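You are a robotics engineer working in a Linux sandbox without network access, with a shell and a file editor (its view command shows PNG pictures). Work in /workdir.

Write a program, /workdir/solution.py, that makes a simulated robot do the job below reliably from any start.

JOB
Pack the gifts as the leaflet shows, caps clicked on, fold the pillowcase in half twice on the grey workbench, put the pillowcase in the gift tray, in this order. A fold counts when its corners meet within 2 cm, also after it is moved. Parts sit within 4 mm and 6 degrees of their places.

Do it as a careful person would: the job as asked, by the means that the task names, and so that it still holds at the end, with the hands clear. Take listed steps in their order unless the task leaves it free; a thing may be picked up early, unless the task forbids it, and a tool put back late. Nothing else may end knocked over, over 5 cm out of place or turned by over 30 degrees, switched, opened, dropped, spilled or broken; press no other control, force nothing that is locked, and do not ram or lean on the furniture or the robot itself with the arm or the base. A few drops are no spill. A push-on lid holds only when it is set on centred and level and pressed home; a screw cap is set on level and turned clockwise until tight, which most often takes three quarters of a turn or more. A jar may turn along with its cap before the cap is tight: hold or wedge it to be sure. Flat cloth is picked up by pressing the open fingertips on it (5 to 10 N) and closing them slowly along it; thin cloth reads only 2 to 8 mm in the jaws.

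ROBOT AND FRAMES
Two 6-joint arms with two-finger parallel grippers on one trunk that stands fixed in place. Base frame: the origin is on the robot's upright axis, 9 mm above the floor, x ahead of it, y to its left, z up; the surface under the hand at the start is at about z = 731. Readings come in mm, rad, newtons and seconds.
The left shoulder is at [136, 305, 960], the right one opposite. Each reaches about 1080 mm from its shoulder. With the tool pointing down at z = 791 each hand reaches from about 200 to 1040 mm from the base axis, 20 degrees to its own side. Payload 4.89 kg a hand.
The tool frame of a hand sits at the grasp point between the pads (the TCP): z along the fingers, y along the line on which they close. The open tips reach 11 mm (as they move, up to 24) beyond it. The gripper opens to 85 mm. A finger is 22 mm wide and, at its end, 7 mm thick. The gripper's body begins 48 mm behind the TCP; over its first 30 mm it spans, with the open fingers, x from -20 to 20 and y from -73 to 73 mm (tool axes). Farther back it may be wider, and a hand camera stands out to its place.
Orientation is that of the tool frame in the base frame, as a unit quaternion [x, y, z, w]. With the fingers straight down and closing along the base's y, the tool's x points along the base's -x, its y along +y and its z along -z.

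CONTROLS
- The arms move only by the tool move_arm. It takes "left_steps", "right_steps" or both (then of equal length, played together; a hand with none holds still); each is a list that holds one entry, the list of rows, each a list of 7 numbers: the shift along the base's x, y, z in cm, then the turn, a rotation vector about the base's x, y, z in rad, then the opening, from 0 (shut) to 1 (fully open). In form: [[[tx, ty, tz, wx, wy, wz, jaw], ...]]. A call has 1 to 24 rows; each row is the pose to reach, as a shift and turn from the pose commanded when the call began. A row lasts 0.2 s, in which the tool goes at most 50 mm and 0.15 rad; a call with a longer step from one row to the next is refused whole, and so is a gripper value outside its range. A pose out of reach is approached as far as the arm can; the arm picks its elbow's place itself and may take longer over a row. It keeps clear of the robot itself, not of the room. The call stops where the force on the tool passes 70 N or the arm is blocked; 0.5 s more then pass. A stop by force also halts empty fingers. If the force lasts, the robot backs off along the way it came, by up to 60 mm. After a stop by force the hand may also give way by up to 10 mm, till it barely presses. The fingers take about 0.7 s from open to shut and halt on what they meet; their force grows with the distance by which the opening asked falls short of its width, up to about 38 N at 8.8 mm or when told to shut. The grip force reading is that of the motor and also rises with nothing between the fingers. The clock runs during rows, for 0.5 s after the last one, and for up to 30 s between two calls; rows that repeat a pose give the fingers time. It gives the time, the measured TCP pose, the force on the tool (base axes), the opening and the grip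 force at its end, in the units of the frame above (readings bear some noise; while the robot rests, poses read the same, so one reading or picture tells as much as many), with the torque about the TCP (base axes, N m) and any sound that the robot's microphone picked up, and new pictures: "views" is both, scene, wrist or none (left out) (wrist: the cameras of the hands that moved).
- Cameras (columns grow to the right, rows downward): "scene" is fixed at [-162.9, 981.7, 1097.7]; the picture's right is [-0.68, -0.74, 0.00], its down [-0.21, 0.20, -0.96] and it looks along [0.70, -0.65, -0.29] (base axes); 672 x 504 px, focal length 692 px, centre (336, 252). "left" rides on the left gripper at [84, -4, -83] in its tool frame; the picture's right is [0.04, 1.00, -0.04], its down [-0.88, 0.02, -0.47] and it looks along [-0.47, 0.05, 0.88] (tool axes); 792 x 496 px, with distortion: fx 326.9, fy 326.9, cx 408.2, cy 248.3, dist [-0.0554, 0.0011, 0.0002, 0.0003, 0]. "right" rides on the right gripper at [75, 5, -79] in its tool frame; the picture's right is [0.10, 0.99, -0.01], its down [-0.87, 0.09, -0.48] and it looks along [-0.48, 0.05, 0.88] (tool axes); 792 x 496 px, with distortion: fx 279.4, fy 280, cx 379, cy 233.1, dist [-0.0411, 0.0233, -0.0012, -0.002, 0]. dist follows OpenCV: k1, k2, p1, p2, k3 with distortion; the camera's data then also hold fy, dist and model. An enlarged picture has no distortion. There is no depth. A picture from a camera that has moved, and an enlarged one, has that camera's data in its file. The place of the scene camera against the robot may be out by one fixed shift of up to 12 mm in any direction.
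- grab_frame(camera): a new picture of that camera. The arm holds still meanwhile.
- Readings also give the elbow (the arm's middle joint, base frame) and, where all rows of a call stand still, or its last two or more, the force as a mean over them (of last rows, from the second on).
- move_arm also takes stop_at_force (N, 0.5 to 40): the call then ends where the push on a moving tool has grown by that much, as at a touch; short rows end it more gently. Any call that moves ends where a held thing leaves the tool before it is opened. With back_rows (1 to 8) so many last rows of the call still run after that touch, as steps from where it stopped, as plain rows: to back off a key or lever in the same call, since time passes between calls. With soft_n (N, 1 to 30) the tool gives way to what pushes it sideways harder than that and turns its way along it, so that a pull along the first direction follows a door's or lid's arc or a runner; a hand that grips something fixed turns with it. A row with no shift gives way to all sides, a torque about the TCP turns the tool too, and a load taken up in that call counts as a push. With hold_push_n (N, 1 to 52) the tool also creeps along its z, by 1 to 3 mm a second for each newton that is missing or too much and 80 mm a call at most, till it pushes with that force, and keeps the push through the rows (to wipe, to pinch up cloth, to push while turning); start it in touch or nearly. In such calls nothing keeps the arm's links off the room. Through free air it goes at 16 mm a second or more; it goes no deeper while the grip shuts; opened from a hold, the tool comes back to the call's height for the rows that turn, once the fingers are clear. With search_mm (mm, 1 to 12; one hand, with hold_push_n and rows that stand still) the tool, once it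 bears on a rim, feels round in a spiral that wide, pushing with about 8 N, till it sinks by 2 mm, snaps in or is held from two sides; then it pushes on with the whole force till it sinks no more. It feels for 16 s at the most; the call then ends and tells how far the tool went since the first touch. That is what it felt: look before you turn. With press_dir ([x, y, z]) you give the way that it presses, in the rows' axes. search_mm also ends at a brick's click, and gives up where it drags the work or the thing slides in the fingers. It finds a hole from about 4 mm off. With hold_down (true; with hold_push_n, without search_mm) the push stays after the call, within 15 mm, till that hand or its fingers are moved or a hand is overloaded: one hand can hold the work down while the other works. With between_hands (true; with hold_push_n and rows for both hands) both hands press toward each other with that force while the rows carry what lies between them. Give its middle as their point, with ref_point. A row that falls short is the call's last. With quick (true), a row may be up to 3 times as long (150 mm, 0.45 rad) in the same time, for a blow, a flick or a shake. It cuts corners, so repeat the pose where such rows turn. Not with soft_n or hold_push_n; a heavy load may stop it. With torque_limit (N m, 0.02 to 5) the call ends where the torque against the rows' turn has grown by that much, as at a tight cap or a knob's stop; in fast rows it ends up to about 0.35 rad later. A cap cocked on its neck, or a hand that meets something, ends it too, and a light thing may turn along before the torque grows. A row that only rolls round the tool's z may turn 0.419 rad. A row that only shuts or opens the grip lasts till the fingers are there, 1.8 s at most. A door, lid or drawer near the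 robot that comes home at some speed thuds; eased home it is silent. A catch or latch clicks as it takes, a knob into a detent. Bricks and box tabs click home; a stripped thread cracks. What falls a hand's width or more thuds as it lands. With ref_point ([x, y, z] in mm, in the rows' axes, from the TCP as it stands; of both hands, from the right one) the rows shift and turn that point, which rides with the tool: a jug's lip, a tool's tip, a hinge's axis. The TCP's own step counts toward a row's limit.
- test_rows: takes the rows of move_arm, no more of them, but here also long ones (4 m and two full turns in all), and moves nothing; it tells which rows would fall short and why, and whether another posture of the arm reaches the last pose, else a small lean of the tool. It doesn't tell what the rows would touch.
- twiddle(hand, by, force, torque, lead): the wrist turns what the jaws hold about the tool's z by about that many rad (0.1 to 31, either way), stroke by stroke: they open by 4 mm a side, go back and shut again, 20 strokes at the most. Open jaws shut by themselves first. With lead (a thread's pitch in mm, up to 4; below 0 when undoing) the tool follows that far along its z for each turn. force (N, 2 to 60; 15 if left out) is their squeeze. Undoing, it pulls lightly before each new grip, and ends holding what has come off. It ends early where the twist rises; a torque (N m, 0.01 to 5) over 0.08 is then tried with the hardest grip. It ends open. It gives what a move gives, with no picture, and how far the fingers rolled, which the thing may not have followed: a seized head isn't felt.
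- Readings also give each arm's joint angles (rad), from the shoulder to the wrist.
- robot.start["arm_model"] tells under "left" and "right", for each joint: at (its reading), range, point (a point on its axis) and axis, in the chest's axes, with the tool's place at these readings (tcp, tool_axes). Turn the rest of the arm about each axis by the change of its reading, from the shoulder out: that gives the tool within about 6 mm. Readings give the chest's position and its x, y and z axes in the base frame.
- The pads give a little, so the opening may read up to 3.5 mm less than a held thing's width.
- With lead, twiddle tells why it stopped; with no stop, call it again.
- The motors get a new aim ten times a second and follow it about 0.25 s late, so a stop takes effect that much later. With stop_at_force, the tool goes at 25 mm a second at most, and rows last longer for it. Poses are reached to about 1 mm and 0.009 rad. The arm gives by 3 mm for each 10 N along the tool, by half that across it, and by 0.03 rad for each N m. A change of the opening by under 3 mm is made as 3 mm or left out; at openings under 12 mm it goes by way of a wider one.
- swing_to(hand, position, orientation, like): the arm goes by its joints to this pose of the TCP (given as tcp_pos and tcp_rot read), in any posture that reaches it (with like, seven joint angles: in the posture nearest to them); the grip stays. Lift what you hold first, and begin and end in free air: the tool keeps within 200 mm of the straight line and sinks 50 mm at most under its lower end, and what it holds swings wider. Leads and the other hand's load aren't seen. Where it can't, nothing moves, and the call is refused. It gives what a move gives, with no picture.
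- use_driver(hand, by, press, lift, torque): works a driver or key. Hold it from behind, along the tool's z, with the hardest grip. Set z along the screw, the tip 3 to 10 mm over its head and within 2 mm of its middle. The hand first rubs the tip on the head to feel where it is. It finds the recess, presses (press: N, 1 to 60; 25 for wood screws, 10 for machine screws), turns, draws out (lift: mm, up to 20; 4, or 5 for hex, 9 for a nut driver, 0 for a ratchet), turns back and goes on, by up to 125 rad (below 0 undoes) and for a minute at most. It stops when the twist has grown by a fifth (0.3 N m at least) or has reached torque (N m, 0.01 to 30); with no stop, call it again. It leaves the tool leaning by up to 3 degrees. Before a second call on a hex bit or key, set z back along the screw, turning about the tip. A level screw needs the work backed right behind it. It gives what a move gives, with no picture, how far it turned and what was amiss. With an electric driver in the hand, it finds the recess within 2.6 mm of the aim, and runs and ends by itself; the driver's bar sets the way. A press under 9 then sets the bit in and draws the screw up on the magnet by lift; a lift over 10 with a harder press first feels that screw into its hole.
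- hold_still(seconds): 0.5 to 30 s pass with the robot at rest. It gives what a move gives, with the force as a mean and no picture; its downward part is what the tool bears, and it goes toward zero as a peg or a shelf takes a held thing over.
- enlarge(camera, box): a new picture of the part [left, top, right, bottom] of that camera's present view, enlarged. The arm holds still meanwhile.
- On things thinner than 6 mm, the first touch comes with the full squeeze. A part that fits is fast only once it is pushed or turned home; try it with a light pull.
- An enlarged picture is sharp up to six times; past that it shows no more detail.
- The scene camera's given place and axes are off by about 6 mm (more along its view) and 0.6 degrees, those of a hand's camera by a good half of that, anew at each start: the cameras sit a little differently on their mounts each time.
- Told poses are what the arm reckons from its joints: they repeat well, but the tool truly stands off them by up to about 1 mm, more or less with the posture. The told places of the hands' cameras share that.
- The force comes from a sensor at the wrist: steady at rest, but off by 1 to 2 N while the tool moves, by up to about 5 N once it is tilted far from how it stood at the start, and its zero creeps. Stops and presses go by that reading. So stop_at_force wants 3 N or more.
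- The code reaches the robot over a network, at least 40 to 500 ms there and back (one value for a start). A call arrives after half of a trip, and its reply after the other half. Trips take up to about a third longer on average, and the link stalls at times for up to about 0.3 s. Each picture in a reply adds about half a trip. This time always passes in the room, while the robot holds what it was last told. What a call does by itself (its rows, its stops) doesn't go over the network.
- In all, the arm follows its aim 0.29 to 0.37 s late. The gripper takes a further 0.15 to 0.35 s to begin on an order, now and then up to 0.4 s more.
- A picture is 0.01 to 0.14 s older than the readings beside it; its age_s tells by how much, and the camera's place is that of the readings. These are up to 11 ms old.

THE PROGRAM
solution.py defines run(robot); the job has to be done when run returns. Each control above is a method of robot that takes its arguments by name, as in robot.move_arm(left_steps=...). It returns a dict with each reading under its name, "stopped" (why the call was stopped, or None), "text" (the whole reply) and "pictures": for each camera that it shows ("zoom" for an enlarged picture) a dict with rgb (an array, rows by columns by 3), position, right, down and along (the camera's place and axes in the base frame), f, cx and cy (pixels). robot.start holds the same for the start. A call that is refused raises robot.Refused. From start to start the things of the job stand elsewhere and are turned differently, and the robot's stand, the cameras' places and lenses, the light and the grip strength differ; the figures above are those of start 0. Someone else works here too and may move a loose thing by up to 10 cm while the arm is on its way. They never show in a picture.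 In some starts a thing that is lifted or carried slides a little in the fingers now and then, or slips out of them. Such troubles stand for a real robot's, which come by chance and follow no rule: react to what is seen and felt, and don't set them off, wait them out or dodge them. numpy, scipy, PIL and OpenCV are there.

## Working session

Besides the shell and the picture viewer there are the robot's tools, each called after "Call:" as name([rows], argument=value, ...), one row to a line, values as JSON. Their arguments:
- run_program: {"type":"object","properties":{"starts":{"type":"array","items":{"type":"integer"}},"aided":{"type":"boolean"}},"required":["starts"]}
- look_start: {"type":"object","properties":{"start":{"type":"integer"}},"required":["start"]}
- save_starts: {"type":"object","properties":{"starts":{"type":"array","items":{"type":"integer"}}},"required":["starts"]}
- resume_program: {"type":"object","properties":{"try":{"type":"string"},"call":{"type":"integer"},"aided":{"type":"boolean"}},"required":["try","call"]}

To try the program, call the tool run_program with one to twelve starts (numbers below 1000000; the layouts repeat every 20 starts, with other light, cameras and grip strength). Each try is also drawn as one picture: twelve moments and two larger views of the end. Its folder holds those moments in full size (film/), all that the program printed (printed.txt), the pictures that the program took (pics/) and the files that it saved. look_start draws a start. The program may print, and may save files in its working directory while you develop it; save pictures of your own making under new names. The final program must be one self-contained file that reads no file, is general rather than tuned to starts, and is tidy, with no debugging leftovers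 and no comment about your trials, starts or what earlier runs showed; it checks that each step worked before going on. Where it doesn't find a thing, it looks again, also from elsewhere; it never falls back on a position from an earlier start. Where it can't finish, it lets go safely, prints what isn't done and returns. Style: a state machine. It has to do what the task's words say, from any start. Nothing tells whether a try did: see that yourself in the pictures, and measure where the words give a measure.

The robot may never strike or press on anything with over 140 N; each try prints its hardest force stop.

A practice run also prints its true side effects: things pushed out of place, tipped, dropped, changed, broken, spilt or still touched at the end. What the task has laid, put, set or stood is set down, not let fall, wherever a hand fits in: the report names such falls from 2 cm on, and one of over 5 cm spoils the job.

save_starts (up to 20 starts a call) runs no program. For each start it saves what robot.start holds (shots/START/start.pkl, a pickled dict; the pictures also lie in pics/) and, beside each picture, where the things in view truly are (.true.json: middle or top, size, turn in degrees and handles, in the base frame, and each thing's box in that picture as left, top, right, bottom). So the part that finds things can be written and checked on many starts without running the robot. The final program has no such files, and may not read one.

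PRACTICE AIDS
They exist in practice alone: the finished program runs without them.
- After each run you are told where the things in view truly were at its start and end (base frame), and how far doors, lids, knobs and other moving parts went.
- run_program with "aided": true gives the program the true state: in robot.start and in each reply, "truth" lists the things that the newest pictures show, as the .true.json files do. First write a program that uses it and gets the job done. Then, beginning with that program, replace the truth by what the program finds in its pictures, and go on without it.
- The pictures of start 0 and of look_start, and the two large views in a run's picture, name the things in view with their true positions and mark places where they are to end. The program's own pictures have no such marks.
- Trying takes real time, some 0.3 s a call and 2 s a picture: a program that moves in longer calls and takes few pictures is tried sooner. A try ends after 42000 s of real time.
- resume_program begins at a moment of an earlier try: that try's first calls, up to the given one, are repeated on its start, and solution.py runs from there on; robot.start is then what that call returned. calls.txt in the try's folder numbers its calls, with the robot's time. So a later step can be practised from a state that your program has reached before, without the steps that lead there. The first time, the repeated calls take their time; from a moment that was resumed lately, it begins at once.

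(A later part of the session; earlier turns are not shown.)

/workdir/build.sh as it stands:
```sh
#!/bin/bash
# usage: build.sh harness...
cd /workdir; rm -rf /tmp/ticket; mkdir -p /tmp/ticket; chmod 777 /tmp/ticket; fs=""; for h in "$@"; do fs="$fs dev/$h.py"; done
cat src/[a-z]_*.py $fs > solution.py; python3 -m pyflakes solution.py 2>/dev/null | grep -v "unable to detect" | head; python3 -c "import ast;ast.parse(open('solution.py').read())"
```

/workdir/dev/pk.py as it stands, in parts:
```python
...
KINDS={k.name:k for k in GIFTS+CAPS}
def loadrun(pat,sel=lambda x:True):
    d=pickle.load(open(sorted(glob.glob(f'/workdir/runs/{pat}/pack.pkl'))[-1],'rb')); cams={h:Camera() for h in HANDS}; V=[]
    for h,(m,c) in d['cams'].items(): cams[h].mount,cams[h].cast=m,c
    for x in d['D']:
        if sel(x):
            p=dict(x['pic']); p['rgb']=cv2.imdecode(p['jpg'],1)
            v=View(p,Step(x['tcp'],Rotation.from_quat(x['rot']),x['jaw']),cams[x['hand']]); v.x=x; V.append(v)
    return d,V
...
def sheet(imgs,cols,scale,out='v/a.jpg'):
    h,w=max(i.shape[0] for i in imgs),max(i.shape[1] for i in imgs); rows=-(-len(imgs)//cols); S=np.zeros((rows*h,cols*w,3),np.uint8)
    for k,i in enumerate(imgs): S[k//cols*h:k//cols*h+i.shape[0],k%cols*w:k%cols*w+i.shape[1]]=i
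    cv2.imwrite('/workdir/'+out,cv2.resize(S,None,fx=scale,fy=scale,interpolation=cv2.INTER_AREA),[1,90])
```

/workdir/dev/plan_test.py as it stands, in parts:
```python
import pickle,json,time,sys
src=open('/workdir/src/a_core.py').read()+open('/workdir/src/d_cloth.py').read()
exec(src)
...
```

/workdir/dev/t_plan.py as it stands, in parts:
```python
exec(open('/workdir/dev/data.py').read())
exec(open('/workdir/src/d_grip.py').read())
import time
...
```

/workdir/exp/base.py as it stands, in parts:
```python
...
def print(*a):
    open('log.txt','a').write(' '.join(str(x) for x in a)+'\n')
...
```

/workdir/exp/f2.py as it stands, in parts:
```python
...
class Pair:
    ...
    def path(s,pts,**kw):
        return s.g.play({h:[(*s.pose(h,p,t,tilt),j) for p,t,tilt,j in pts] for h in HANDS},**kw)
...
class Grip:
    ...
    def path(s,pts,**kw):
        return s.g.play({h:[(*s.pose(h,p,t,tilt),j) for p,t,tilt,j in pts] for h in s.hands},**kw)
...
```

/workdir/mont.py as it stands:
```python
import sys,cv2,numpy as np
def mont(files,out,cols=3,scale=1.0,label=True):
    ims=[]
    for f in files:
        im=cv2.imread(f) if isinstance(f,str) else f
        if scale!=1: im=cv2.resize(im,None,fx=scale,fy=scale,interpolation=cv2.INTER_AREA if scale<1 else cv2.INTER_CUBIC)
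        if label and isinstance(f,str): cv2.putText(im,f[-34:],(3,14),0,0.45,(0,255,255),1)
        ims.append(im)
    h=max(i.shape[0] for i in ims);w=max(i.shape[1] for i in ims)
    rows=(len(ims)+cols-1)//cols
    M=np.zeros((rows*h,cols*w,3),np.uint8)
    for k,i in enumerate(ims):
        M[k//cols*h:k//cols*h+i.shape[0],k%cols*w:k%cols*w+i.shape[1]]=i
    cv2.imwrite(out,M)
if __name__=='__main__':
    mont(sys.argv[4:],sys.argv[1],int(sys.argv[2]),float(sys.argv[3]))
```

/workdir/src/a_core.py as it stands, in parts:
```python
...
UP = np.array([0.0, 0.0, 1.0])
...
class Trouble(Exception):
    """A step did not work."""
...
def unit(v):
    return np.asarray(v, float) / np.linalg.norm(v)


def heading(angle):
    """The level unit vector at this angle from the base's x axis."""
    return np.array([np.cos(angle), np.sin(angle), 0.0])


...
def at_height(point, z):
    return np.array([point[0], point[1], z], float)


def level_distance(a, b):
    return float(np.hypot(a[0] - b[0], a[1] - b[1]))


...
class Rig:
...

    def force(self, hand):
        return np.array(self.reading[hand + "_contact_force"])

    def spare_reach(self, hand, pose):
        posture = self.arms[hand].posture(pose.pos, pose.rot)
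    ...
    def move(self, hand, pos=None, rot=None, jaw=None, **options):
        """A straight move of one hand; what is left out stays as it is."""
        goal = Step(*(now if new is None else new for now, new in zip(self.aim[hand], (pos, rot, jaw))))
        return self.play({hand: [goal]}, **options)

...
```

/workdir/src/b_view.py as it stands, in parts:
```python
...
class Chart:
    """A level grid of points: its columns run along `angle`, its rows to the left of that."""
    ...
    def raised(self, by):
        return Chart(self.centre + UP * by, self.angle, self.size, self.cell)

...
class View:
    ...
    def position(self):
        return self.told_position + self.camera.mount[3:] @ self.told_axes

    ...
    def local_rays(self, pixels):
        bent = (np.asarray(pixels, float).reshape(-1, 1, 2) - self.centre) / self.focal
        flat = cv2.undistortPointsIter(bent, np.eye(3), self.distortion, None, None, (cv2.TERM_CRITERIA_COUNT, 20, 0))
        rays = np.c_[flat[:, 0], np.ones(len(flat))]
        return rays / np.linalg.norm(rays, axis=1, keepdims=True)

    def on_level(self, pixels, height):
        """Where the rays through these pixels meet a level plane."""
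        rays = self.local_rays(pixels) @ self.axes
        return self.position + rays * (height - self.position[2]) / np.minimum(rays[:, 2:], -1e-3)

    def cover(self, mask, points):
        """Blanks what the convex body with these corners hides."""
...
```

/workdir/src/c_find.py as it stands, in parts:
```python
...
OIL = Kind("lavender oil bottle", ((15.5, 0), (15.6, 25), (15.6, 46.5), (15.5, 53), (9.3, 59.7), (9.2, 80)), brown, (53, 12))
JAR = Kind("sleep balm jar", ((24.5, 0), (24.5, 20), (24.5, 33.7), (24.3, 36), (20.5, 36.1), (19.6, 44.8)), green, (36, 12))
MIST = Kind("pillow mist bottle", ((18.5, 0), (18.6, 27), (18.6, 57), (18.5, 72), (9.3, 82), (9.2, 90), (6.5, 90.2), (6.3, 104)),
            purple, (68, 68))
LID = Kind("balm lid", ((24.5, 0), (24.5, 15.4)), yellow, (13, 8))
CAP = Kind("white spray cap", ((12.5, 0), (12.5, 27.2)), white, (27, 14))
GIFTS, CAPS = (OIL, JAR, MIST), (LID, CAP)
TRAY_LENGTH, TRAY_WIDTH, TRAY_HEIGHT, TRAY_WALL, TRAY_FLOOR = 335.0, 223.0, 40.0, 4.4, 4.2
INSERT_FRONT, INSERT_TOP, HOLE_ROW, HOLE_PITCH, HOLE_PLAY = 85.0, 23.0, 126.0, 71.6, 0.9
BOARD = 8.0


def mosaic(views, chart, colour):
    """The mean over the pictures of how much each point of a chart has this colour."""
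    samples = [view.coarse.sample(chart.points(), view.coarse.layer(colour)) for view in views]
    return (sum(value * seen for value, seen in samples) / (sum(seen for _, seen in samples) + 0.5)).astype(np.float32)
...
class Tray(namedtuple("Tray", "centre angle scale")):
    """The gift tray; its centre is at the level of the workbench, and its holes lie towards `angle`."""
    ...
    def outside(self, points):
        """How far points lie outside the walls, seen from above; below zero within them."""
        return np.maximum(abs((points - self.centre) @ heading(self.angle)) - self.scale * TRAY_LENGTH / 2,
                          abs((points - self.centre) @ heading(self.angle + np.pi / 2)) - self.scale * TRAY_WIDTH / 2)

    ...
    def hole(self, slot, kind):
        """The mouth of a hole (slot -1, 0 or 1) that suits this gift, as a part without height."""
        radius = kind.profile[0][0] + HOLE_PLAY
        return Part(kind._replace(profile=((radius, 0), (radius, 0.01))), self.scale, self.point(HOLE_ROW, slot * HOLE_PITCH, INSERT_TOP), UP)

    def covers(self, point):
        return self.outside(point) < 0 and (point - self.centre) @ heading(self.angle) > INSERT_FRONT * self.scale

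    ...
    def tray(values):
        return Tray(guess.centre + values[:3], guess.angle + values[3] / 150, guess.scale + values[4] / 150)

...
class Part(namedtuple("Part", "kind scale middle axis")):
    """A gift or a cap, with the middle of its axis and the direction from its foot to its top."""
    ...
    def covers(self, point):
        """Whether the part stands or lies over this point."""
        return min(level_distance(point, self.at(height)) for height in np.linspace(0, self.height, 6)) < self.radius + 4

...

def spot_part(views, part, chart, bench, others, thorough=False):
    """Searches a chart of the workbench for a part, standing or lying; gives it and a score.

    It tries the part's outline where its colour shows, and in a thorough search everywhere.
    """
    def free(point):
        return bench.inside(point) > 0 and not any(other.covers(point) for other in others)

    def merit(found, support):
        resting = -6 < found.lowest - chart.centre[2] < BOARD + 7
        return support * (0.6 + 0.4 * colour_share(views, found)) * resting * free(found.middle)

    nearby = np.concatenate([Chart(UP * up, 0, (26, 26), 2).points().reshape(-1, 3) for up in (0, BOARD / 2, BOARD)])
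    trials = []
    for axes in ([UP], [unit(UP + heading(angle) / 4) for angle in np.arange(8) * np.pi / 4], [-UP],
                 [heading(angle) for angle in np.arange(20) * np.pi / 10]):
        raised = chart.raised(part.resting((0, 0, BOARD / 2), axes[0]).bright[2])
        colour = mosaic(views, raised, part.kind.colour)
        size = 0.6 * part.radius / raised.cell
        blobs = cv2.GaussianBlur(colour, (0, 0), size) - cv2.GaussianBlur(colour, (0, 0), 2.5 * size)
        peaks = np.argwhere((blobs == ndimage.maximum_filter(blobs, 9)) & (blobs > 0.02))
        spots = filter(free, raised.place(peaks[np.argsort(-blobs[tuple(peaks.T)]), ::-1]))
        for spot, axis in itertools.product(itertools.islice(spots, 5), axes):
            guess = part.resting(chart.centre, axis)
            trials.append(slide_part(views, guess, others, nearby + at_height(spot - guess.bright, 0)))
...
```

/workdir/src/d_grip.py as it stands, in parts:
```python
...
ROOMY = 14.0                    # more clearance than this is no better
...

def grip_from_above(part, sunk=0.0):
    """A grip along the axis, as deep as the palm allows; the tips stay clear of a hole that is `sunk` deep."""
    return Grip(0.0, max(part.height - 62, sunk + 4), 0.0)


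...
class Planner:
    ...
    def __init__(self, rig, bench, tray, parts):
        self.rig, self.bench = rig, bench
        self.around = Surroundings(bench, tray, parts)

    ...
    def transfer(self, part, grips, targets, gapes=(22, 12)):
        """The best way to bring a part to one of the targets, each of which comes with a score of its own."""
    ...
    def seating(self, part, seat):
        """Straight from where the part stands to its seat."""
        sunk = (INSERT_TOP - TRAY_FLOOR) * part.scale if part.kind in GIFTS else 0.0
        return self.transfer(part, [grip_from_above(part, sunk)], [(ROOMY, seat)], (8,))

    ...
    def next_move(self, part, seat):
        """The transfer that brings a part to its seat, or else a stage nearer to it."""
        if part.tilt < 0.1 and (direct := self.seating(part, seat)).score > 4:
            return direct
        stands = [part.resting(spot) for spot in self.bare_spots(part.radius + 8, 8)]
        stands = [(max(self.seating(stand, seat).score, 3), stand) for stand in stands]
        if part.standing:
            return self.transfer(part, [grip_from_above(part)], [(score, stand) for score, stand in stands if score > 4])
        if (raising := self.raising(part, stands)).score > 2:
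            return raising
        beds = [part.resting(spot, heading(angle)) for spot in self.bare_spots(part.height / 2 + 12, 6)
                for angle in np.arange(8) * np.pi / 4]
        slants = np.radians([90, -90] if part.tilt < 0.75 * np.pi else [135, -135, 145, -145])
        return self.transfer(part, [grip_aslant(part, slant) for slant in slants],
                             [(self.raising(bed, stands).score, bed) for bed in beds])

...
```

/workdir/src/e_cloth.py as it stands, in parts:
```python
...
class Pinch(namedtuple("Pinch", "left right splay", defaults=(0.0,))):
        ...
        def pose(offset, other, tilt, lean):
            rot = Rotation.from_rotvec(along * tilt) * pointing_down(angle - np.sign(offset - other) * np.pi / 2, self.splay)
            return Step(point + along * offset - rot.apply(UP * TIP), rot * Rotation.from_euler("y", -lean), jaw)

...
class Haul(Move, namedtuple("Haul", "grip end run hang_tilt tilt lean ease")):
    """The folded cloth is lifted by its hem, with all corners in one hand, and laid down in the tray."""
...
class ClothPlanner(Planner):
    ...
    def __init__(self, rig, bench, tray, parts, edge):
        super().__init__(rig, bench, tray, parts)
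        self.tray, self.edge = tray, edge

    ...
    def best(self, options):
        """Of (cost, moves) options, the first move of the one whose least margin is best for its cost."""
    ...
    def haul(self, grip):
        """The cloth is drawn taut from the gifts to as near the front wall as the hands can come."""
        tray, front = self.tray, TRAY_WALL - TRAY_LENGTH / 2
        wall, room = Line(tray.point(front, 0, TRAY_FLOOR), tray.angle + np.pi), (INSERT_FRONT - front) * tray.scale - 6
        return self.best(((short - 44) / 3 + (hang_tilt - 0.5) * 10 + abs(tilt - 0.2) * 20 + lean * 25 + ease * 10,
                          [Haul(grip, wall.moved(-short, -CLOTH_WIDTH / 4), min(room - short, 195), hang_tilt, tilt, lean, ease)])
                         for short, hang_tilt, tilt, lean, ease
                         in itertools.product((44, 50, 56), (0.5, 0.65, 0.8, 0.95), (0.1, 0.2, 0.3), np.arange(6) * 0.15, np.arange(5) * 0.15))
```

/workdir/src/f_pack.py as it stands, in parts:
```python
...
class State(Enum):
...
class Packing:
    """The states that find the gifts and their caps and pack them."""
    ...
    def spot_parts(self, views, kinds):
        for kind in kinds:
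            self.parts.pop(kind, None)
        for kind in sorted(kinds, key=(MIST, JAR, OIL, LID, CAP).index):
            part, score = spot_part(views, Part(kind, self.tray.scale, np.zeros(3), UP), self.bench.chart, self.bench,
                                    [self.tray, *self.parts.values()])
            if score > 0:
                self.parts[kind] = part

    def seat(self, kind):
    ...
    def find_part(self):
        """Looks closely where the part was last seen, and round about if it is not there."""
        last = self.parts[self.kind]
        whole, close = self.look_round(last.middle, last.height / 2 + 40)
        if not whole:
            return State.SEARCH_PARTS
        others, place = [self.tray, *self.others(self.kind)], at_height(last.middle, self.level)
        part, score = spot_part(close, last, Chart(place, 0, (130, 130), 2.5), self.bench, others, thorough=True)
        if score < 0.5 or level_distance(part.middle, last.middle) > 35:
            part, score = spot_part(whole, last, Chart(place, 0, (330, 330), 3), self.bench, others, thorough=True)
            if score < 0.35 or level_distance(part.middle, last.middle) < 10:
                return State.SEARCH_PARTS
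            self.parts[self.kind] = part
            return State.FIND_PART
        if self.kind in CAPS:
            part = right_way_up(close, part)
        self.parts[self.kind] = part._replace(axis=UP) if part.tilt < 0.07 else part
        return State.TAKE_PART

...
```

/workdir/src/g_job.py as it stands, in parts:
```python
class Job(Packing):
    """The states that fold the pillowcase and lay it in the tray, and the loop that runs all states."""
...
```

```bash
cd /workdir; python3 - <<'E'
def edit(p,*pairs):
    s=open(p).read()
    for a,b in pairs:
        assert s.count(a)==1,(p,a,s.count(a))
        s=s.replace(a,b)
    open(p,'w').write(s)
edit('src/a_core.py',('''    def force(self, hand):
        return np.array(self.reading[hand + "_contact_force"])

''',''))
edit('src/b_view.py',('''    def on_level(self, pixels, height):
        """Where the rays through these pixels meet a level plane."""
        rays = self.local_rays(pixels) @ self.axes
        return self.position + rays * (height - self.position[2]) / np.minimum(rays[:, 2:], -1e-3)

''',''))
edit('src/c_find.py',
('def spot_part(views, part, chart, bench, others, thorough=False):','def spot_part(views, part, chart, bench, tray, parts, thorough=False):'),
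('''where its colour shows, and in a thorough search everywhere.
    """
''','''where its colour shows; a thorough search tries it everywhere, on the tray's insert too.
    """
    others = [tray, *parts]

'''),
('not any(other.covers(point) for other in others)','not any(other.covers(point) for other in (parts if thorough else others))'))
edit('src/f_pack.py',
('''                                    [self.tray, *self.parts.values()])
            if score > 0:
                self.parts[kind] = part
''','''                                    self.tray, self.others(kind))
            if score > 0:
                self.parts[kind] = part

    def spot_near(self, views, last, size, cell):
        """Searches round the place where a part was last seen; by the tray, it may also have fallen on to the insert."""
        chart = Chart(at_height(last.middle, self.level), 0, (size, size), cell)
        heights = (0, INSERT_TOP - BOARD / 2) if self.tray.outside(last.middle) < 30 else (0,)
        return max((spot_part(views, last, chart.raised(height), self.bench, self.tray, self.others(last.kind), thorough=True)
                    for height in heights), key=lambda found: found[1])
'''),
('''        others, place = [self.tray, *self.others(self.kind)], at_height(last.middle, self.level)
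        part, score = spot_part(close, last, Chart(place, 0, (130, 130), 2.5), self.bench, others, thorough=True)
''','''        part, score = self.spot_near(close, last, 130, 2.5)
'''),
('spot_part(whole, last, Chart(place, 0, (330, 330), 3), self.bench, others, thorough=True)','self.spot_near(whole, last, 330, 3)'))
edit('src/e_cloth.py',
('''The cloth is drawn taut from the gifts to as near the front wall as the hands can come.''','''The cloth is drawn taut from the gifts towards the front wall, so that it comes to lie midway between them.'''),
('''        return self.best(((short - 44) / 3 + (hang_tilt''','''        centred = room / 2 - 62     # how far short of the wall the fingertips then stop
        return self.best((abs(short - centred) / 3 + (hang_tilt'''),
('min(room - short, 195)','min(room - short, Haul.HANG)'),
('itertools.product((44, 50, 56), (0.5, 0.65','itertools.product(range(44, 69, 6), (0.5, 0.65'))
E
cat > dev/x4.py <<'E'

# a test state for the recovery: one part is let fall over the tray
_carry=Dev.carry
def carry2(s,pose):
    kinds=(OIL,JAR,MIST,LID,CAP,OIL,JAR,MIST)
    if s.tag=='SEAT_PART' and s.kind is kinds[s.i%8] and not getattr(s,'injected',0):
        s.injected=1; put=s.transfer.put; h=s.transfer.hand
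        off=heading(s.tray.angle)*(-18 if s.i<5 else -5)+heading(s.tray.angle+np.pi/2)*(12 if s.slots.get(s.kind,1)<=0 else -12)*(s.i<5)
        _carry(s,put._replace(pos=at_height(put.pos+off,pose.pos[2]))); s.rig.move(h,jaw=70.); s.rig.move(h,jaw=0.); log('TR INJ',s.kind.name); raise Trouble('let fall '+s.kind.name)
    _carry(s,pose)
Dev.carry=carry2
_choose=Dev.choose_part
def choose2(s):
    if getattr(s,'injected',0) and s.kind in s.packed: return State.WITHDRAW
    return _choose(s)
Dev.choose_part=choose2
Job.MOST_VISITS=7
E
./build.sh h_base h_job x4; head -40 dev/plan2.py
```

```text
from reach2 import *
import time
class B: pass
for k,(x,y,a) in LAY.items():
  for sc,z in ((.93,728),(1.09,750)):
    rg,T=load(k); an=np.radians(a); c=np.array([x,y,z*1.]); A,L=heading(an),heading(an+np.pi/2); edge=Line(c-A*226+L*400,an+np.pi)
    tray=Tray(c+A*(39*sc-17)-L*368,an,sc); b=B(); bd=T.get('small gift board')
    if bd:
        Lb=Line(at_height(bd['centre'],z+8),np.radians(bd['yaw'])); b.board=np.array([Lb.at(u*bd['size'][0],v*bd['size'][1]) for u in np.linspace(-.5,.5,31) for v in np.linspace(-.5,.5,31)])
    else: b.board=np.zeros((0,3))
    parts=[Part(kd,sc,None,UP).resting(tray.point(HOLE_ROW,i*HOLE_PITCH,TRAY_FLOOR+8)) for i,kd in zip((-1,0,1),(MIST,)*3)]
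    P=ClothPlanner(rig,b,tray,parts,edge); out=[]; t0=time.time(); v=lambda p:edge.offsets(p)[1]-400; M=lambda m:min(P.margins([m]))
    try:
        h=P.halving(Sheet.ideal(c,an,0)); out.append('turn %.0f v%d %.1f %.1f m%d (%.1fs)'%(np.degrees(wrap(h.end.angle-edge.angle)),v(h.outcome.centre),h.hang_tilt,h.tilt,M(h),time.time()-t0))
        g=P.hem_grip(h.outcome.centre,1,h.outcome.hem); out.append('grip v%d %.1f m%d sl%d'%(v(g.edge.point),g.tilt,M(g),M(Slide(h.outcome.hem,g.hem,1))))
        d=P.doubling(g); out.append('te %.1f m%d'%(d.tilt,M(d))); st=Sheet.behind(d.far_end.moved(-10,0,-np.pi/2),2)
        g=P.hem_grip(st.centre,2,st.hem); out.append('grip v%d %.1f m%d sl%d'%(v(g.edge.point),g.tilt,M(g),M(Slide(st.hem,g.hem,2))))
        h=P.haul(g); out.append('haul %d %.2f %.1f %.2f %.2f m%d'%(*h[2:],M(h)))
    except Trouble: out.append('FAIL')
    print('%2d'%k,'' if bd else 'nb',' | '.join(out),'%.1fs'%(time.time()-t0))
```

Call:
run_program(starts=[4020,4022,4023,4024,4026,4027,4030,4035], aided=true)

```text
start 4020: the program ran to its end; ended at 340 s after 150 calls; force stops 0; side effects: none; picture: runs/060_start4020/film.png
truly, at the start (base frame, mm): pillow mist bottle middle [692.0, 629.0, 791.0], turned -49.0 degrees; sleep balm jar middle [500.0, 507.0, 761.0], turned 4.0 degrees; lavender oil bottle middle [606.0, 560.0, 779.0], turned 139.0 degrees; white spray cap middle [718.0, 522.0, 753.0], turned -111.0 degrees; balm lid middle [599.0, 443.0, 747.0], turned 126.0 degrees; pillowcase middle [688.0, 191.0, 731.0], its own corners [[452.0, 298.0, 732.0], [520.0, 4.0, 732.0], [914.0, 90.0, 733.0], [846.0, 383.0, 732.0]], 100% lying open; grey workbench top [865.0, 203.0, 731.0], turned -76.0 degrees; gift tray top [715.0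, -178.0, 735.0], turned -76.0 degrees; small gift board middle [616.0, 522.0, 735.0], turned -65.0 degrees; gift tray middle [753.0, -169.0, 751.0], turned -76.0 degrees
truly, at the end (base frame, mm): pillow mist bottle middle [692.0, 629.0, 791.0], turned -49.0 degrees; sleep balm jar middle [875.0, -139.0, 757.0], turned -98.0 degrees; lavender oil bottle middle [892.0, -208.0, 775.0], turned 143.0 degrees; white spray cap middle [718.0, 522.0, 753.0], turned -111.0 degrees; balm lid middle [599.0, 443.0, 747.0], turned 126.0 degrees; pillowcase middle [688.0, 191.0, 731.0], its own corners [[452.0, 298.0, 732.0], [520.0, 4.0, 732.0], [914.0, 90.0, 733.0], [846.0, 383.0, 732.0]], 100% lying open; grey workbench top [865.0, 203.0, 731.0], turned -76.0 degrees; gift tray top [715.0, -178.0, 735.0], turned -76.0 degrees; small gift board middle [616.0, 522.0, 735.0], turned -65.0 degrees
TAKE_PART: what was held slipped out of the fingers
SEAT_PART: let fall sleep balm jar

start 4022: the program ran to its end; ended at 378 s after 160 calls; force stops 0; side effects: none; picture: runs/060_start4022/film.png
truly, at the start (base frame, mm): pillow mist bottle middle [635.0, 298.0, 797.0], turned -36.0 degrees; sleep balm jar middle [423.0, 363.0, 765.0], turned 90.0 degrees; lavender oil bottle middle [471.0, 255.0, 786.0], turned 107.0 degrees; white spray cap middle [612.0, 198.0, 761.0], turned 61.0 degrees; balm lid middle [395.0, 218.0, 755.0], turned -38.0 degrees; pillowcase middle [519.0, -63.0, 740.0], its own corners [[335.0, 120.0, 740.0], [295.0, -179.0, 740.0], [694.0, -237.0, 741.0], [734.0, 61.0, 740.0]], 100% lying open; grey workbench top [688.0, -114.0, 739.0], turned -97.0 degrees; gift tray top [415.0, -418.0, 743.0], turned -97.0 degrees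; gift set leaflet middle [905.0, -176.0, 870.0], turned -117.0 degrees; small gift board middle [497.0, 267.0, 743.0], turned -97.0 degrees; gift tray middle [453.0, -423.0, 758.0], turned -97.0 degrees
truly, at the end (base frame, mm): pillow mist bottle middle [581.0, -369.0, 793.0], turned 14.0 degrees; sleep balm jar middle [572.0, -437.0, 764.0], turned 123.0 degrees; lavender oil bottle middle [565.0, -505.0, 781.0], turned 107.0 degrees; white spray cap middle [612.0, 198.0, 761.0], turned 61.0 degrees; balm lid middle [395.0, 218.0, 755.0], turned -38.0 degrees; pillowcase middle [519.0, -63.0, 740.0], its own corners [[335.0, 120.0, 740.0], [295.0, -179.0, 740.0], [694.0, -237.0, 741.0], [734.0, 61.0, 740.0]], 100% lying open; grey workbench top [688.0, -114.0, 739.0], turned -97.0 degrees; gift tray top [415.0, -418.0, 743.0], turned -97.0 degrees; gift tray middle [453.0, -422.0, 758.0], turned -97.0 degrees; small gift board middle [497.0, 267.0, 743.0], turned -97.0 degrees
SEAT_PART: let fall pillow mist bottle

start 4023: the program ran to its end; ended at 642 s after 229 calls; force stops 0; side effects: none; picture: runs/060_start4023/film.png
truly, at the start (base frame, mm): pillow mist bottle middle [657.0, 317.0, 798.0], turned -26.0 degrees; sleep balm jar middle [437.0, 303.0, 767.0], turned 163.0 degrees; lavender oil bottle middle [507.0, 359.0, 786.0], turned -45.0 degrees; white spray cap middle [639.0, 359.0, 758.0], turned -110.0 degrees; balm lid middle [490.0, 230.0, 752.0], turned 162.0 degrees; pillowcase middle [558.0, -12.0, 737.0], its own corners [[353.0, 146.0, 737.0], [351.0, -156.0, 737.0], [754.0, -163.0, 738.0], [756.0, 138.0, 737.0]], 100% lying open; grey workbench top [732.0, -41.0, 736.0], turned -90.0 degrees;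 gift tray top [497.0, -377.0, 740.0], turned -90.0 degrees; small gift board middle [562.0, 317.0, 740.0], turned -63.0 degrees; gift tray middle [539.0, -377.0, 757.0], turned -90.0 degrees; gift set leaflet middle [957.0, -128.0, 878.0], turned -99.0 degrees
truly, at the end (base frame, mm): pillow mist bottle middle [696.0, -301.0, 790.0], turned -48.0 degrees; sleep balm jar middle [672.0, -376.0, 764.0], turned 138.0 degrees; lavender oil bottle middle [671.0, -451.0, 782.0], turned -44.0 degrees; white spray cap middle [639.0, 359.0, 758.0], turned -110.0 degrees; balm lid middle [490.0, 230.0, 752.0], turned 162.0 degrees; pillowcase middle [558.0, -12.0, 737.0], its own corners [[353.0, 146.0, 737.0], [351.0, -156.0, 737.0], [754.0, -163.0, 738.0], [756.0, 138.0, 737.0]], 100% lying open; grey workbench top [732.0, -41.0, 736.0], turned -90.0 degrees; gift tray top [497.0, -377.0, 740.0], turned -90.0 degrees; gift tray middle [539.0, -377.0, 757.0], turned -90.0 degrees; small gift board middle [563.0, 317.0, 740.0], turned -63.0 degrees
SEAT_PART: let fall pillow mist bottle
Not done: pack the pillow mist bottle; pack the balm lid; pack the white spray cap; fold the pillowcase in half; fold it in half again; lay it neatly in the gift tray.

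start 4024: the program ran to its end; ended at 493 s after 211 calls; force stops 0; side effects: none; picture: runs/060_start4024/film.png
truly, at the start (base frame, mm): pillow mist bottle middle [480.0, 418.0, 795.0], turned -55.0 degrees; sleep balm jar middle [420.0, 324.0, 759.0], turned -165.0 degrees; lavender oil bottle middle [671.0, 408.0, 784.0], turned -78.0 degrees; white spray cap middle [567.0, 419.0, 759.0], turned 160.0 degrees; balm lid middle [593.0, 349.0, 754.0], turned -82.0 degrees; pillowcase middle [576.0, 43.0, 738.0], its own corners [[369.0, 198.0, 739.0], [372.0, -104.0, 739.0], [774.0, -105.0, 740.0], [772.0, 196.0, 739.0]], 100% lying open; grey workbench top [751.0, 16.0, 738.0], turned -89.0 degrees; gift tray top [525.0, -323.0, 742.0], turned -89.0 degrees; small gift board middle [555.0, 390.0, 742.0], turned -106.0 degrees; gift tray middle [562.0, -323.0, 757.0], turned -89.0 degrees
truly, at the end (base frame, mm): pillow mist bottle middle [480.0, 418.0, 795.0], turned -55.0 degrees; sleep balm jar middle [677.0, -321.0, 771.0], turned -146.0 degrees; lavender oil bottle middle [681.0, -388.0, 779.0], turned -78.0 degrees; white spray cap middle [567.0, 419.0, 759.0], turned 160.0 degrees; balm lid middle [593.0, 349.0, 754.0], turned -82.0 degrees; pillowcase middle [576.0, 43.0, 738.0], its own corners [[369.0, 198.0, 739.0], [372.0, -104.0, 739.0], [774.0, -105.0, 740.0], [772.0, 196.0, 739.0]], 100% lying open; grey workbench top [751.0, 16.0, 738.0], turned -89.0 degrees; gift tray top [526.0, -320.0, 742.0], turned -90.0 degrees; small gift board middle [555.0, 390.0, 742.0], turned -106.0 degrees; gift tray middle [563.0, -320.0, 757.0], turned -90.0 degrees
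SEAT_PART: the lavender oil bottle does not go home
SEAT_PART: let fall sleep balm jar
TAKE_PART: the fingers met something on their way to the sleep balm jar
TAKE_PART: the fingers met something on their way to the sleep balm jar
TAKE_PART: the fingers met something on their way to the sleep balm jar
TAKE_PART: the fingers met something on their way to the sleep balm jar
TAKE_PART: the fingers met something on their way to the sleep balm jar
TAKE_PART: the fingers met something on their way to the sleep balm jar
Not done: pack the sleep balm jar; pack the pillow mist bottle; pack the balm lid; pack the white spray cap; fold the pillowcase in half; fold it in half again; lay it neatly in the gift tray.

start 4026: the program ran to its end; ended at 188 s after 81 calls; force stops 0; side effects: none; picture: runs/060_start4026/film.png
truly, at the start (base frame, mm): pillow mist bottle middle [679.0, 155.0, 793.0], turned 26.0 degrees; sleep balm jar middle [639.0, 266.0, 762.0], turned -31.0 degrees; lavender oil bottle middle [582.0, 194.0, 780.0], turned 156.0 degrees; white spray cap middle [729.0, 132.0, 753.0], turned -175.0 degrees; balm lid middle [526.0, 215.0, 747.0], turned 77.0 degrees; pillowcase middle [600.0, -94.0, 731.0], its own corners [[430.0, 100.0, 731.0], [369.0, -195.0, 731.0], [763.0, -281.0, 733.0], [824.0, 14.0, 731.0]], 100% lying open; grey workbench top [765.0, -158.0, 731.0], turned -101.0 degrees; gift tray top [468.0, -440.0, 735.0], turned -101.0 degrees; gift tray middle [509.0, -449.0, 752.0], turned -101.0 degrees; small gift board middle [647.0, 223.0, 734.0], turned -106.0 degrees; gift set leaflet middle [978.0, -246.0, 859.0], turned -117.0 degrees
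truly, at the end (base frame, mm): pillow mist bottle middle [679.0, 155.0, 793.0], turned 26.0 degrees; sleep balm jar middle [639.0, 266.0, 762.0], turned -31.0 degrees; lavender oil bottle middle [625.0, -550.0, 777.0], turned 154.0 degrees; white spray cap middle [729.0, 132.0, 753.0], turned -175.0 degrees; balm lid middle [526.0, 215.0, 747.0], turned 77.0 degrees; pillowcase middle [600.0, -94.0, 731.0], its own corners [[430.0, 100.0, 731.0], [369.0, -195.0, 731.0], [763.0, -281.0, 733.0], [824.0, 14.0, 731.0]], 100% lying open; grey workbench top [765.0, -158.0, 731.0], turned -101.0 degrees; gift tray top [468.0, -440.0, 735.0], turned -101.0 degrees; gift tray middle [509.0, -449.0, 752.0], turned -101.0 degrees
SEAT_PART: let fall lavender oil bottle

start 4027: the program ran to its end; ended at 411 s after 142 calls; force stops 0; side effects: none; picture: runs/060_start4027/film.png
truly, at the start (base frame, mm): pillow mist bottle middle [569.0, 178.0, 799.0], turned -91.0 degrees; sleep balm jar middle [641.0, 262.0, 775.0], turned 179.0 degrees; lavender oil bottle middle [754.0, 289.0, 793.0], turned 111.0 degrees; white spray cap middle [703.0, 269.0, 766.0], turned -61.0 degrees; balm lid middle [818.0, 185.0, 759.0], turned -177.0 degrees; pillowcase middle [695.0, -99.0, 744.0], its own corners [[519.0, 90.0, 744.0], [468.0, -207.0, 744.0], [864.0, -280.0, 745.0], [915.0, 17.0, 744.0]], 100% lying open; grey workbench top [862.0, -156.0, 743.0], turned -99.0 degrees; gift tray top [575.0, -449.0, 747.0], turned -99.0 degrees; small gift board middle [769.0, 232.0, 747.0], turned -91.0 degrees; gift tray middle [617.0, -456.0, 764.0], turned -99.0 degrees
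truly, at the end (base frame, mm): pillow mist bottle middle [569.0, 178.0, 799.0], turned -91.0 degrees; sleep balm jar middle [641.0, 262.0, 775.0], turned 179.0 degrees; lavender oil bottle middle [757.0, -556.0, 788.0], turned 102.0 degrees; white spray cap middle [703.0, 269.0, 766.0], turned -61.0 degrees; balm lid middle [818.0, 185.0, 759.0], turned -177.0 degrees; pillowcase middle [695.0, -99.0, 744.0], its own corners [[519.0, 90.0, 744.0], [468.0, -207.0, 744.0], [864.0, -280.0, 745.0], [915.0, 17.0, 744.0]], 100% lying open; grey workbench top [862.0, -156.0, 743.0], turned -99.0 degrees; gift tray top [575.0, -449.0, 747.0], turned -99.0 degrees; gift tray middle [617.0, -456.0, 764.0], turned -99.0 degrees
SEAT_PART: let fall lavender oil bottle
Not done: pack the lavender oil bottle; pack the sleep balm jar; pack the pillow mist bottle; pack the balm lid; pack the white spray cap; fold the pillowcase in half; fold it in half again; lay it neatly in the gift tray.

start 4030: the program ran to its end; ended at 687 s after 273 calls; force stops 0; side effects: none; picture: runs/060_start4030/film.png
truly, at the start (base frame, mm): pillow mist bottle middle [697.0, 281.0, 799.0], turned 156.0 degrees; sleep balm jar middle [488.0, 337.0, 768.0], turned 90.0 degrees; lavender oil bottle middle [733.0, 214.0, 787.0], turned -3.0 degrees; white spray cap middle [728.0, 346.0, 762.0], turned -174.0 degrees; balm lid middle [611.0, 272.0, 756.0], turned -81.0 degrees; pillowcase middle [609.0, -26.0, 741.0], its own corners [[428.0, 158.0, 741.0], [385.0, -140.0, 741.0], [783.0, -202.0, 743.0], [826.0, 96.0, 741.0]], 100% lying open; grey workbench top [778.0, -79.0, 740.0], turned -98.0 degrees; gift tray top [501.0, -380.0, 744.0], turned -98.0 degrees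; small gift board middle [634.0, 313.0, 744.0], turned -109.0 degrees; gift tray middle [540.0, -385.0, 760.0], turned -98.0 degrees; gift set leaflet middle [988.0, -239.0, 866.0], turned -111.0 degrees
truly, at the end (base frame, mm): pillow mist bottle middle [671.0, -332.0, 795.0], turned -159.0 degrees; sleep balm jar middle [663.0, -400.0, 766.0], turned 56.0 degrees; lavender oil bottle middle [653.0, -471.0, 784.0], turned -3.0 degrees; white spray cap middle [728.0, 346.0, 762.0], turned -174.0 degrees; balm lid middle [663.0, -400.0, 788.0], turned -121.0 degrees; pillowcase middle [609.0, -26.0, 741.0], its own corners [[428.0, 158.0, 741.0], [385.0, -140.0, 741.0], [783.0, -202.0, 743.0], [826.0, 96.0, 741.0]], 100% lying open; grey workbench top [778.0, -79.0, 740.0], turned -98.0 degrees; gift tray top [501.0, -380.0, 744.0], turned -98.0 degrees; gift tray middle [540.0, -385.0, 760.0], turned -98.0 degrees
SEAT_PART: let fall balm lid

start 4035: the program ran to its end; ended at 740 s after 336 calls; force stops 0; side effects: none; picture: runs/060_start4035/film.png
truly, at the start (base frame, mm): pillow mist bottle middle [499.0, 318.0, 779.0], turned 36.0 degrees; sleep balm jar middle [786.0, 440.0, 751.0], turned -68.0 degrees; lavender oil bottle middle [582.0, 460.0, 776.0], turned -146.0 degrees; white spray cap middle [630.0, 378.0, 752.0], turned -155.0 degrees; balm lid middle [707.0, 410.0, 746.0], turned 17.0 degrees; pillowcase middle [627.0, 47.0, 731.0], its own corners [[441.0, 227.0, 731.0], [406.0, -73.0, 731.0], [805.0, -124.0, 733.0], [840.0, 175.0, 731.0]], 100% lying open; grey workbench top [797.0, -1.0, 731.0], turned -96.0 degrees; gift tray top [531.0, -309.0, 734.0], turned -96.0 degrees; gift tray middle [567.0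, -313.0, 749.0], turned -96.0 degrees; small gift board middle [637.0, 389.0, 735.0], turned -109.0 degrees
truly, at the end (base frame, mm): pillow mist bottle middle [692.0, -259.0, 783.0], turned 81.0 degrees; sleep balm jar middle [685.0, -327.0, 755.0], turned -38.0 degrees; lavender oil bottle middle [676.0, -393.0, 771.0], turned -100.0 degrees; white spray cap middle [692.0, -259.0, 824.0], turned 137.0 degrees; balm lid middle [685.0, -327.0, 775.0], turned 44.0 degrees; pillowcase middle [627.0, 47.0, 731.0], its own corners [[441.0, 227.0, 731.0], [406.0, -73.0, 731.0], [805.0, -124.0, 733.0], [840.0, 175.0, 731.0]], 100% lying open; grey workbench top [797.0, -1.0, 731.0], turned -96.0 degrees; gift tray top [531.0, -309.0, 734.0], turned -96.0 degrees; small gift board middle [637.0, 389.0, 735.0], turned -109.0 degrees; gift tray middle [567.0, -313.0, 749.0], turned -96.0 degrees
SEAT_PART: let fall white spray cap
```

```bash
cd /workdir; for s in 4023 4024 4027; do echo "== $s"; grep -h "^TR" runs/060_start$s/log.txt | sed -n '/INJ/,$p' | grep -v "^TR [A-Z_]* " | sed 's/lavender //;s/ bottle//;s/sleep balm //;s/pillow //;s/  */ /g' | head -7; done; grep -B9 "does not go home" runs/060_start4024/log.txt | cut -c1-200; python3 - <<'E'
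import sys; sys.path.insert(0,'/workdir/dev')
from pk import *
I=[]
for s in (4023,4024,4027):
    d,V=loadrun(f'060_start{s}',lambda x:x['tag']=='FIND_PART' and x['zoom']); k=V[-1].x['kind']; T=d['truth'][k]
    V=[v for v in V if v.x['kind']==k and level_distance(v.x['truth'][k]['centre'],T['centre'])<15][:3]; I+=[v.rgb[...,::-1] for v in V]; print(s,T)
sheet(I,3,.45)
E
```

```text
== 4023
== 4024
== 4027
TR   plan 10.4 right [ 681.7 -388.1  778.8]
TR SEAT_PART lavender oil bottle n 57
  [58] t=151.6 real=264  r:[721.6, -388.2, 844.9] F[0.2, -0.1, -0.1] T[0.05, 0.02, 0.0] o28.3 g29.1  
TR   conf hole sc 0.98
TR   fit_ lavender oil bottle e[ 0.6 -0.2 19.7] t1/1 sc 0.39
  [61] t=154.3 real=267  r:[682.1, -388.6, 844.6] F[0.3, 0.6, 0.1] T[-0.06, 0.03, -0.02] o28.3 g28.6  
  [62] t=156.6 real=269 {'stop_at_force': 7} r:[681.9, -388.0, 813.9] F[-0.1, 0.4, 0.4] T[-0.02, -0.02, 0.01] o28.3 g28.9  
  [63] t=158.6 real=270 {'stop_at_force': 5} r:[682.2, -388.3, 806.6] F[-0.1, 0.0, 0.7] T[-0.01, -0.08, -0.01] o28.3 g28.7 row 7 (right hand): the force on the tool changed by as much as was asked; th
  [64] t=175.9 real=287 {'hold_push_n': 9, 'search_mm': 4} r:[682.2, -388.7, 806.2] F[1.7, 2.0, 6.6] T[0.11, -0.01, 0.0] o28.3 g29.1  {'the right tool went since the first touch': [0.0, -0.3, -0.4]}
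TR TROUBLE the lavender oil bottle does not go home
4023 {'name': 'pillow mist bottle', 'centre': [696.0, -301.0, 790.0], 'size': [39.0, 39.0, 110.0], 'yaw': -48.0, 'tilt': 53, 'foot_top_z': [736.0, 845.0]}
4024 {'name': 'sleep balm jar', 'centre': [677.0, -321.0, 771.0], 'size': [46.0, 46.0, 42.0], 'yaw': -146.0, 'tilt': 32, 'foot_top_z': [736.0, 806.0]}
4027 {'name': 'lavender oil bottle', 'centre': [757.0, -556.0, 788.0], 'size': [33.0, 33.0, 85.0], 'yaw': 102.0, 'tilt': 62, 'foot_top_z': [747.0, 829.0]}
```

View /workdir/v/a.jpg

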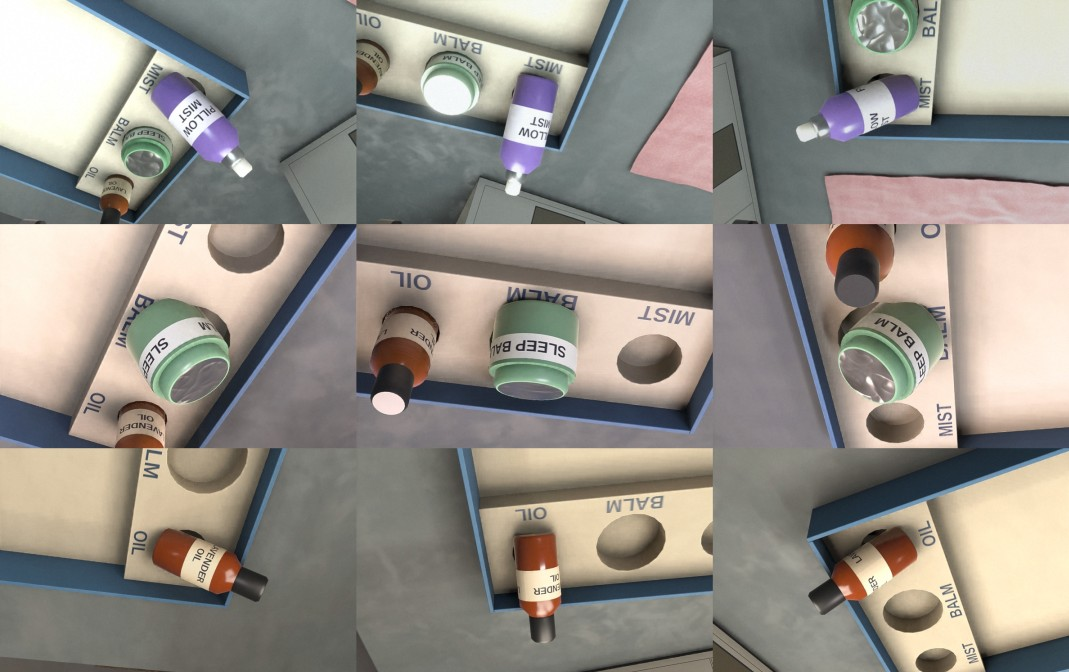

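```bash
cd /workdir; cat > dev/ed.py <<'E'
def edit(p,*pairs):
    s=open(p).read()
    for a,b in pairs:
        assert s.count(a)==1,(p,a,s.count(a))
        s=s.replace(a,b)
    open(p,'w').write(s)
E
python3 - <<'E'
exec(open('dev/ed.py').read())
edit('src/c_find.py',
('''    trials = []
    for axes in ([UP], [unit(UP + heading(angle) / 4) for angle in np.arange(8) * np.pi / 4], [-UP],
                 [heading(angle) for angle in np.arange(20) * np.pi / 10]):
''','''    trials = []
    for tilt, count in RESTING_TILTS + PROPPED_TILTS * bool(thorough and tray.beside(chart.centre)):
        axes = [UP * np.cos(tilt) + heading(angle) * np.sin(tilt) for angle in np.arange(count) * 2 * np.pi / count]
'''),
('''BOARD = 8.0
''','''BOARD = 8.0

# (tilt, number of headings) at which a part is looked for; the tray's holes and walls can also prop it up aslant.
RESTING_TILTS = ((0.0, 1), (0.245, 8), (np.pi, 1), (np.pi / 2, 20))
PROPPED_TILTS = ((0.55, 12), (1.0, 16))
'''),
('''    def covers(self, point):
        return self.outside(point) < 0 and''','''    def beside(self, point):
        """Whether a part that falls at this point may end on the tray."""
        return self.outside(point) < 40

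    def covers(self, point):
        return self.outside(point) < 0 and'''))
edit('src/f_pack.py',('if self.tray.outside(last.middle) < 30 else','if self.tray.beside(last.middle) else'))
edit('src/d_grip.py',
('''def grip_from_above(part, sunk=0.0):
    """A grip along the axis, as deep as the palm allows; the tips stay clear of a hole that is `sunk` deep."""
''','''def grip_from_above(part, seated=False):
    """A grip along the axis, as deep as the palm allows; for a seated gift the tips stay above its hole."""
    sunk = (INSERT_TOP - TRAY_FLOOR) * part.scale if seated and part.kind in GIFTS else 0.0
'''),
('''        sunk = (INSERT_TOP - TRAY_FLOOR) * part.scale if part.kind in GIFTS else 0.0
        return self.transfer(part, [grip_from_above(part, sunk)], [(ROOMY, seat)], (8,))''','''        return self.transfer(part, [grip_from_above(part, seated=True)], [(ROOMY, seat)], (8,))'''),
('''            return self.transfer(part, [grip_from_above(part)], [(score, stand) for score, stand in stands if score > 4])''',
'''            grip = grip_from_above(part, self.tray.covers(part.middle))
            return self.transfer(part, [grip], [(score, stand) for score, stand in stands if score > 4])'''),
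('self.rig, self.bench = rig, bench\n','self.rig, self.bench, self.tray = rig, bench, tray\n'))
edit('src/e_cloth.py',('self.tray, self.edge = tray, edge','self.edge = edge'))
E
cat > dev/t24.py <<'E'
import sys,time; sys.path.insert(0,'/workdir/dev')
from pk import *
class B:
    def inside(s,p): return 100
for s in sys.argv[1:]:
    d,V=loadrun(f'060_start{s}',lambda x:x['tag']=='FIND_PART' and x['zoom']); k=V[-1].x['kind']; T=d['truth'][k]
    V=[v for v in V if v.x['kind']==k and level_distance(v.x['truth'][k]['centre'],T['centre'])<15][:3]; x=V[0].x
    P=Packing.__new__(Packing); P.tray=Tray(*x['tray']); P.bench=B(); P.parts={KINDS[n]:Part(KINDS[n],P.tray.scale,*p) for n,p in x['parts'].items()}
    t=time.time(); p,sc=P.spot_near(V,P.parts[KINDS[k]],130,2.5); print(s,p.middle-T['centre'],np.degrees(p.tilt).round(),T['tilt'],'%.2f'%sc,'%.1fs'%(time.time()-t),level_distance(p.middle,P.parts[KINDS[k]].middle))
E
python3 dev/t24.py 4023 4024 4027; cd dev; sed -i "s/out.append('haul %d %.2f %.1f %.2f %.2f m%d'%(\*h\[2:\],M(h)))/out.append('haul s%d %d %.2f %.1f %.2f %.2f m%d'%(h.end.offsets(tray.point(TRAY_WALL-TRAY_LENGTH\/2,0,0))[0]+.5,*h[2:],M(h)))/" plan2.py; python3 plan2.py | sed 's/ .*turn.*| haul//' | paste - - 
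```

```text
4023 [-0.8  0.3  0. ] 53.0 53 0.72 11.3s 28.58313430504565
4024 [0.2 0.9 0.4] 32.0 32 0.89 8.2s 0.7827634666215039
4027 [-0.7  1.   0.2] 61.0 62 0.78 9.3s 24.258086939168034
 s50 174 0.50 0.2 0.00 0.00 m25 2.4s	 s68 185 0.50 0.2 0.00 0.00 m31 2.2s
 s50 174 0.80 0.2 0.30 0.00 m23 1.8s	 s68 185 0.95 0.2 0.30 0.00 m23 1.8s
 s50 174 0.50 0.1 0.30 0.00 m20 2.0s	 s68 185 0.50 0.2 0.00 0.60 m16 2.0s
 s50 174 0.50 0.2 0.15 0.00 m23 1.9s	 s68 185 0.50 0.2 0.15 0.00 m22 1.9s
 s50 174 0.50 0.2 0.00 0.00 m25 1.9s	 s68 185 0.50 0.2 0.00 0.00 m28 1.8s
 s50 174 0.65 0.2 0.00 0.00 m25 1.8s	 s68 185 0.65 0.2 0.00 0.00 m30 1.8s
 s50 174 0.65 0.2 0.15 0.00 m23 1.9s	 s68 185 0.80 0.2 0.15 0.00 m23 1.9s
 s50 174 0.95 0.2 0.45 0.00 m16 1.6s	 s56 185 0.95 0.2 0.45 0.00 m18 1.7s
 s50 174 0.50 0.2 0.00 0.00 m25 1.9s	 s68 185 0.50 0.2 0.00 0.00 m33 1.9s
 s50 174 0.95 0.2 0.60 0.00 m11 1.5s	 s50 185 0.95 0.2 0.60 0.00 m18 1.6s
10 s50 174 0.50 0.2 0.00 0.00 m22 1.9s	10 s68 185 0.65 0.2 0.00 0.00 m28 1.8s
11 s50 174 0.65 0.2 0.00 0.00 m25 2.0s	11 s68 185 0.65 0.2 0.00 0.00 m27 2.2s
12 s50 174 0.80 0.2 0.45 0.00 m19 1.7s	12 s68 185 0.95 0.2 0.45 0.00 m19 1.7s
13 s50 174 0.50 0.2 0.00 0.00 m25 1.8s	13 s68 185 0.50 0.2 0.00 0.00 m29 1.9s
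14 s50 174 0.50 0.2 0.00 0.00 m25 2.1s	14 s68 185 0.65 0.2 0.00 0.00 m30 2.3s
15 s50 174 0.50 0.2 0.00 0.00 m25 1.8s	15 s68 185 0.50 0.2 0.00 0.00 m33 1.8s
16 s50 174 0.50 0.2 0.00 0.00 m25 2.0s	16 s68 185 0.50 0.2 0.00 0.00 m31 1.8s
17 s50 174 0.50 0.2 0.00 0.00 m25 1.8s	17 s68 185 0.50 0.2 0.00 0.00 m27 1.8s
18 s50 174 0.50 0.2 0.00 0.00 m18 1.8s	18 s68 185 0.50 0.2 0.00 0.00 m18 1.9s
19 s50 174 0.50 0.2 0.00 0.00 m25 1.9s	19 s68 185 0.50 0.2 0.00 0.00 m28 1.8s
```

```bash
cd /workdir; cat > dev/x5.py <<'E'

# a test state for the recovery: one part is let fall over its hole
_carry=Dev.carry; _init=Dev.__init__
def init2(s,robot):
    global SKIP
    _init(s,robot); x=s.spy.truth['pillowcase']['centre'][0]
    s.victim=next((k for a,k in ((558,MIST),(576,JAR),(695,OIL)) if abs(x-a)<2),None); SKIP=s.victim is None
def carry2(s,pose):
    if s.tag=='SEAT_PART' and s.kind is s.victim and not getattr(s,'injected',0):
        s.injected=1; put=s.transfer.put; h=s.transfer.hand
        _carry(s,put._replace(pos=at_height(put.pos-5*heading(s.tray.angle),pose.pos[2]))); s.rig.move(h,jaw=70.); s.rig.move(h,jaw=0.); log('TR INJ',s.kind.name); raise Trouble('let fall '+s.kind.name)
    _carry(s,pose)
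Dev.carry=carry2; Dev.__init__=init2
Job.MOST_VISITS=8
E
./build.sh h_base h_job x5
```

```text
(no output)
```

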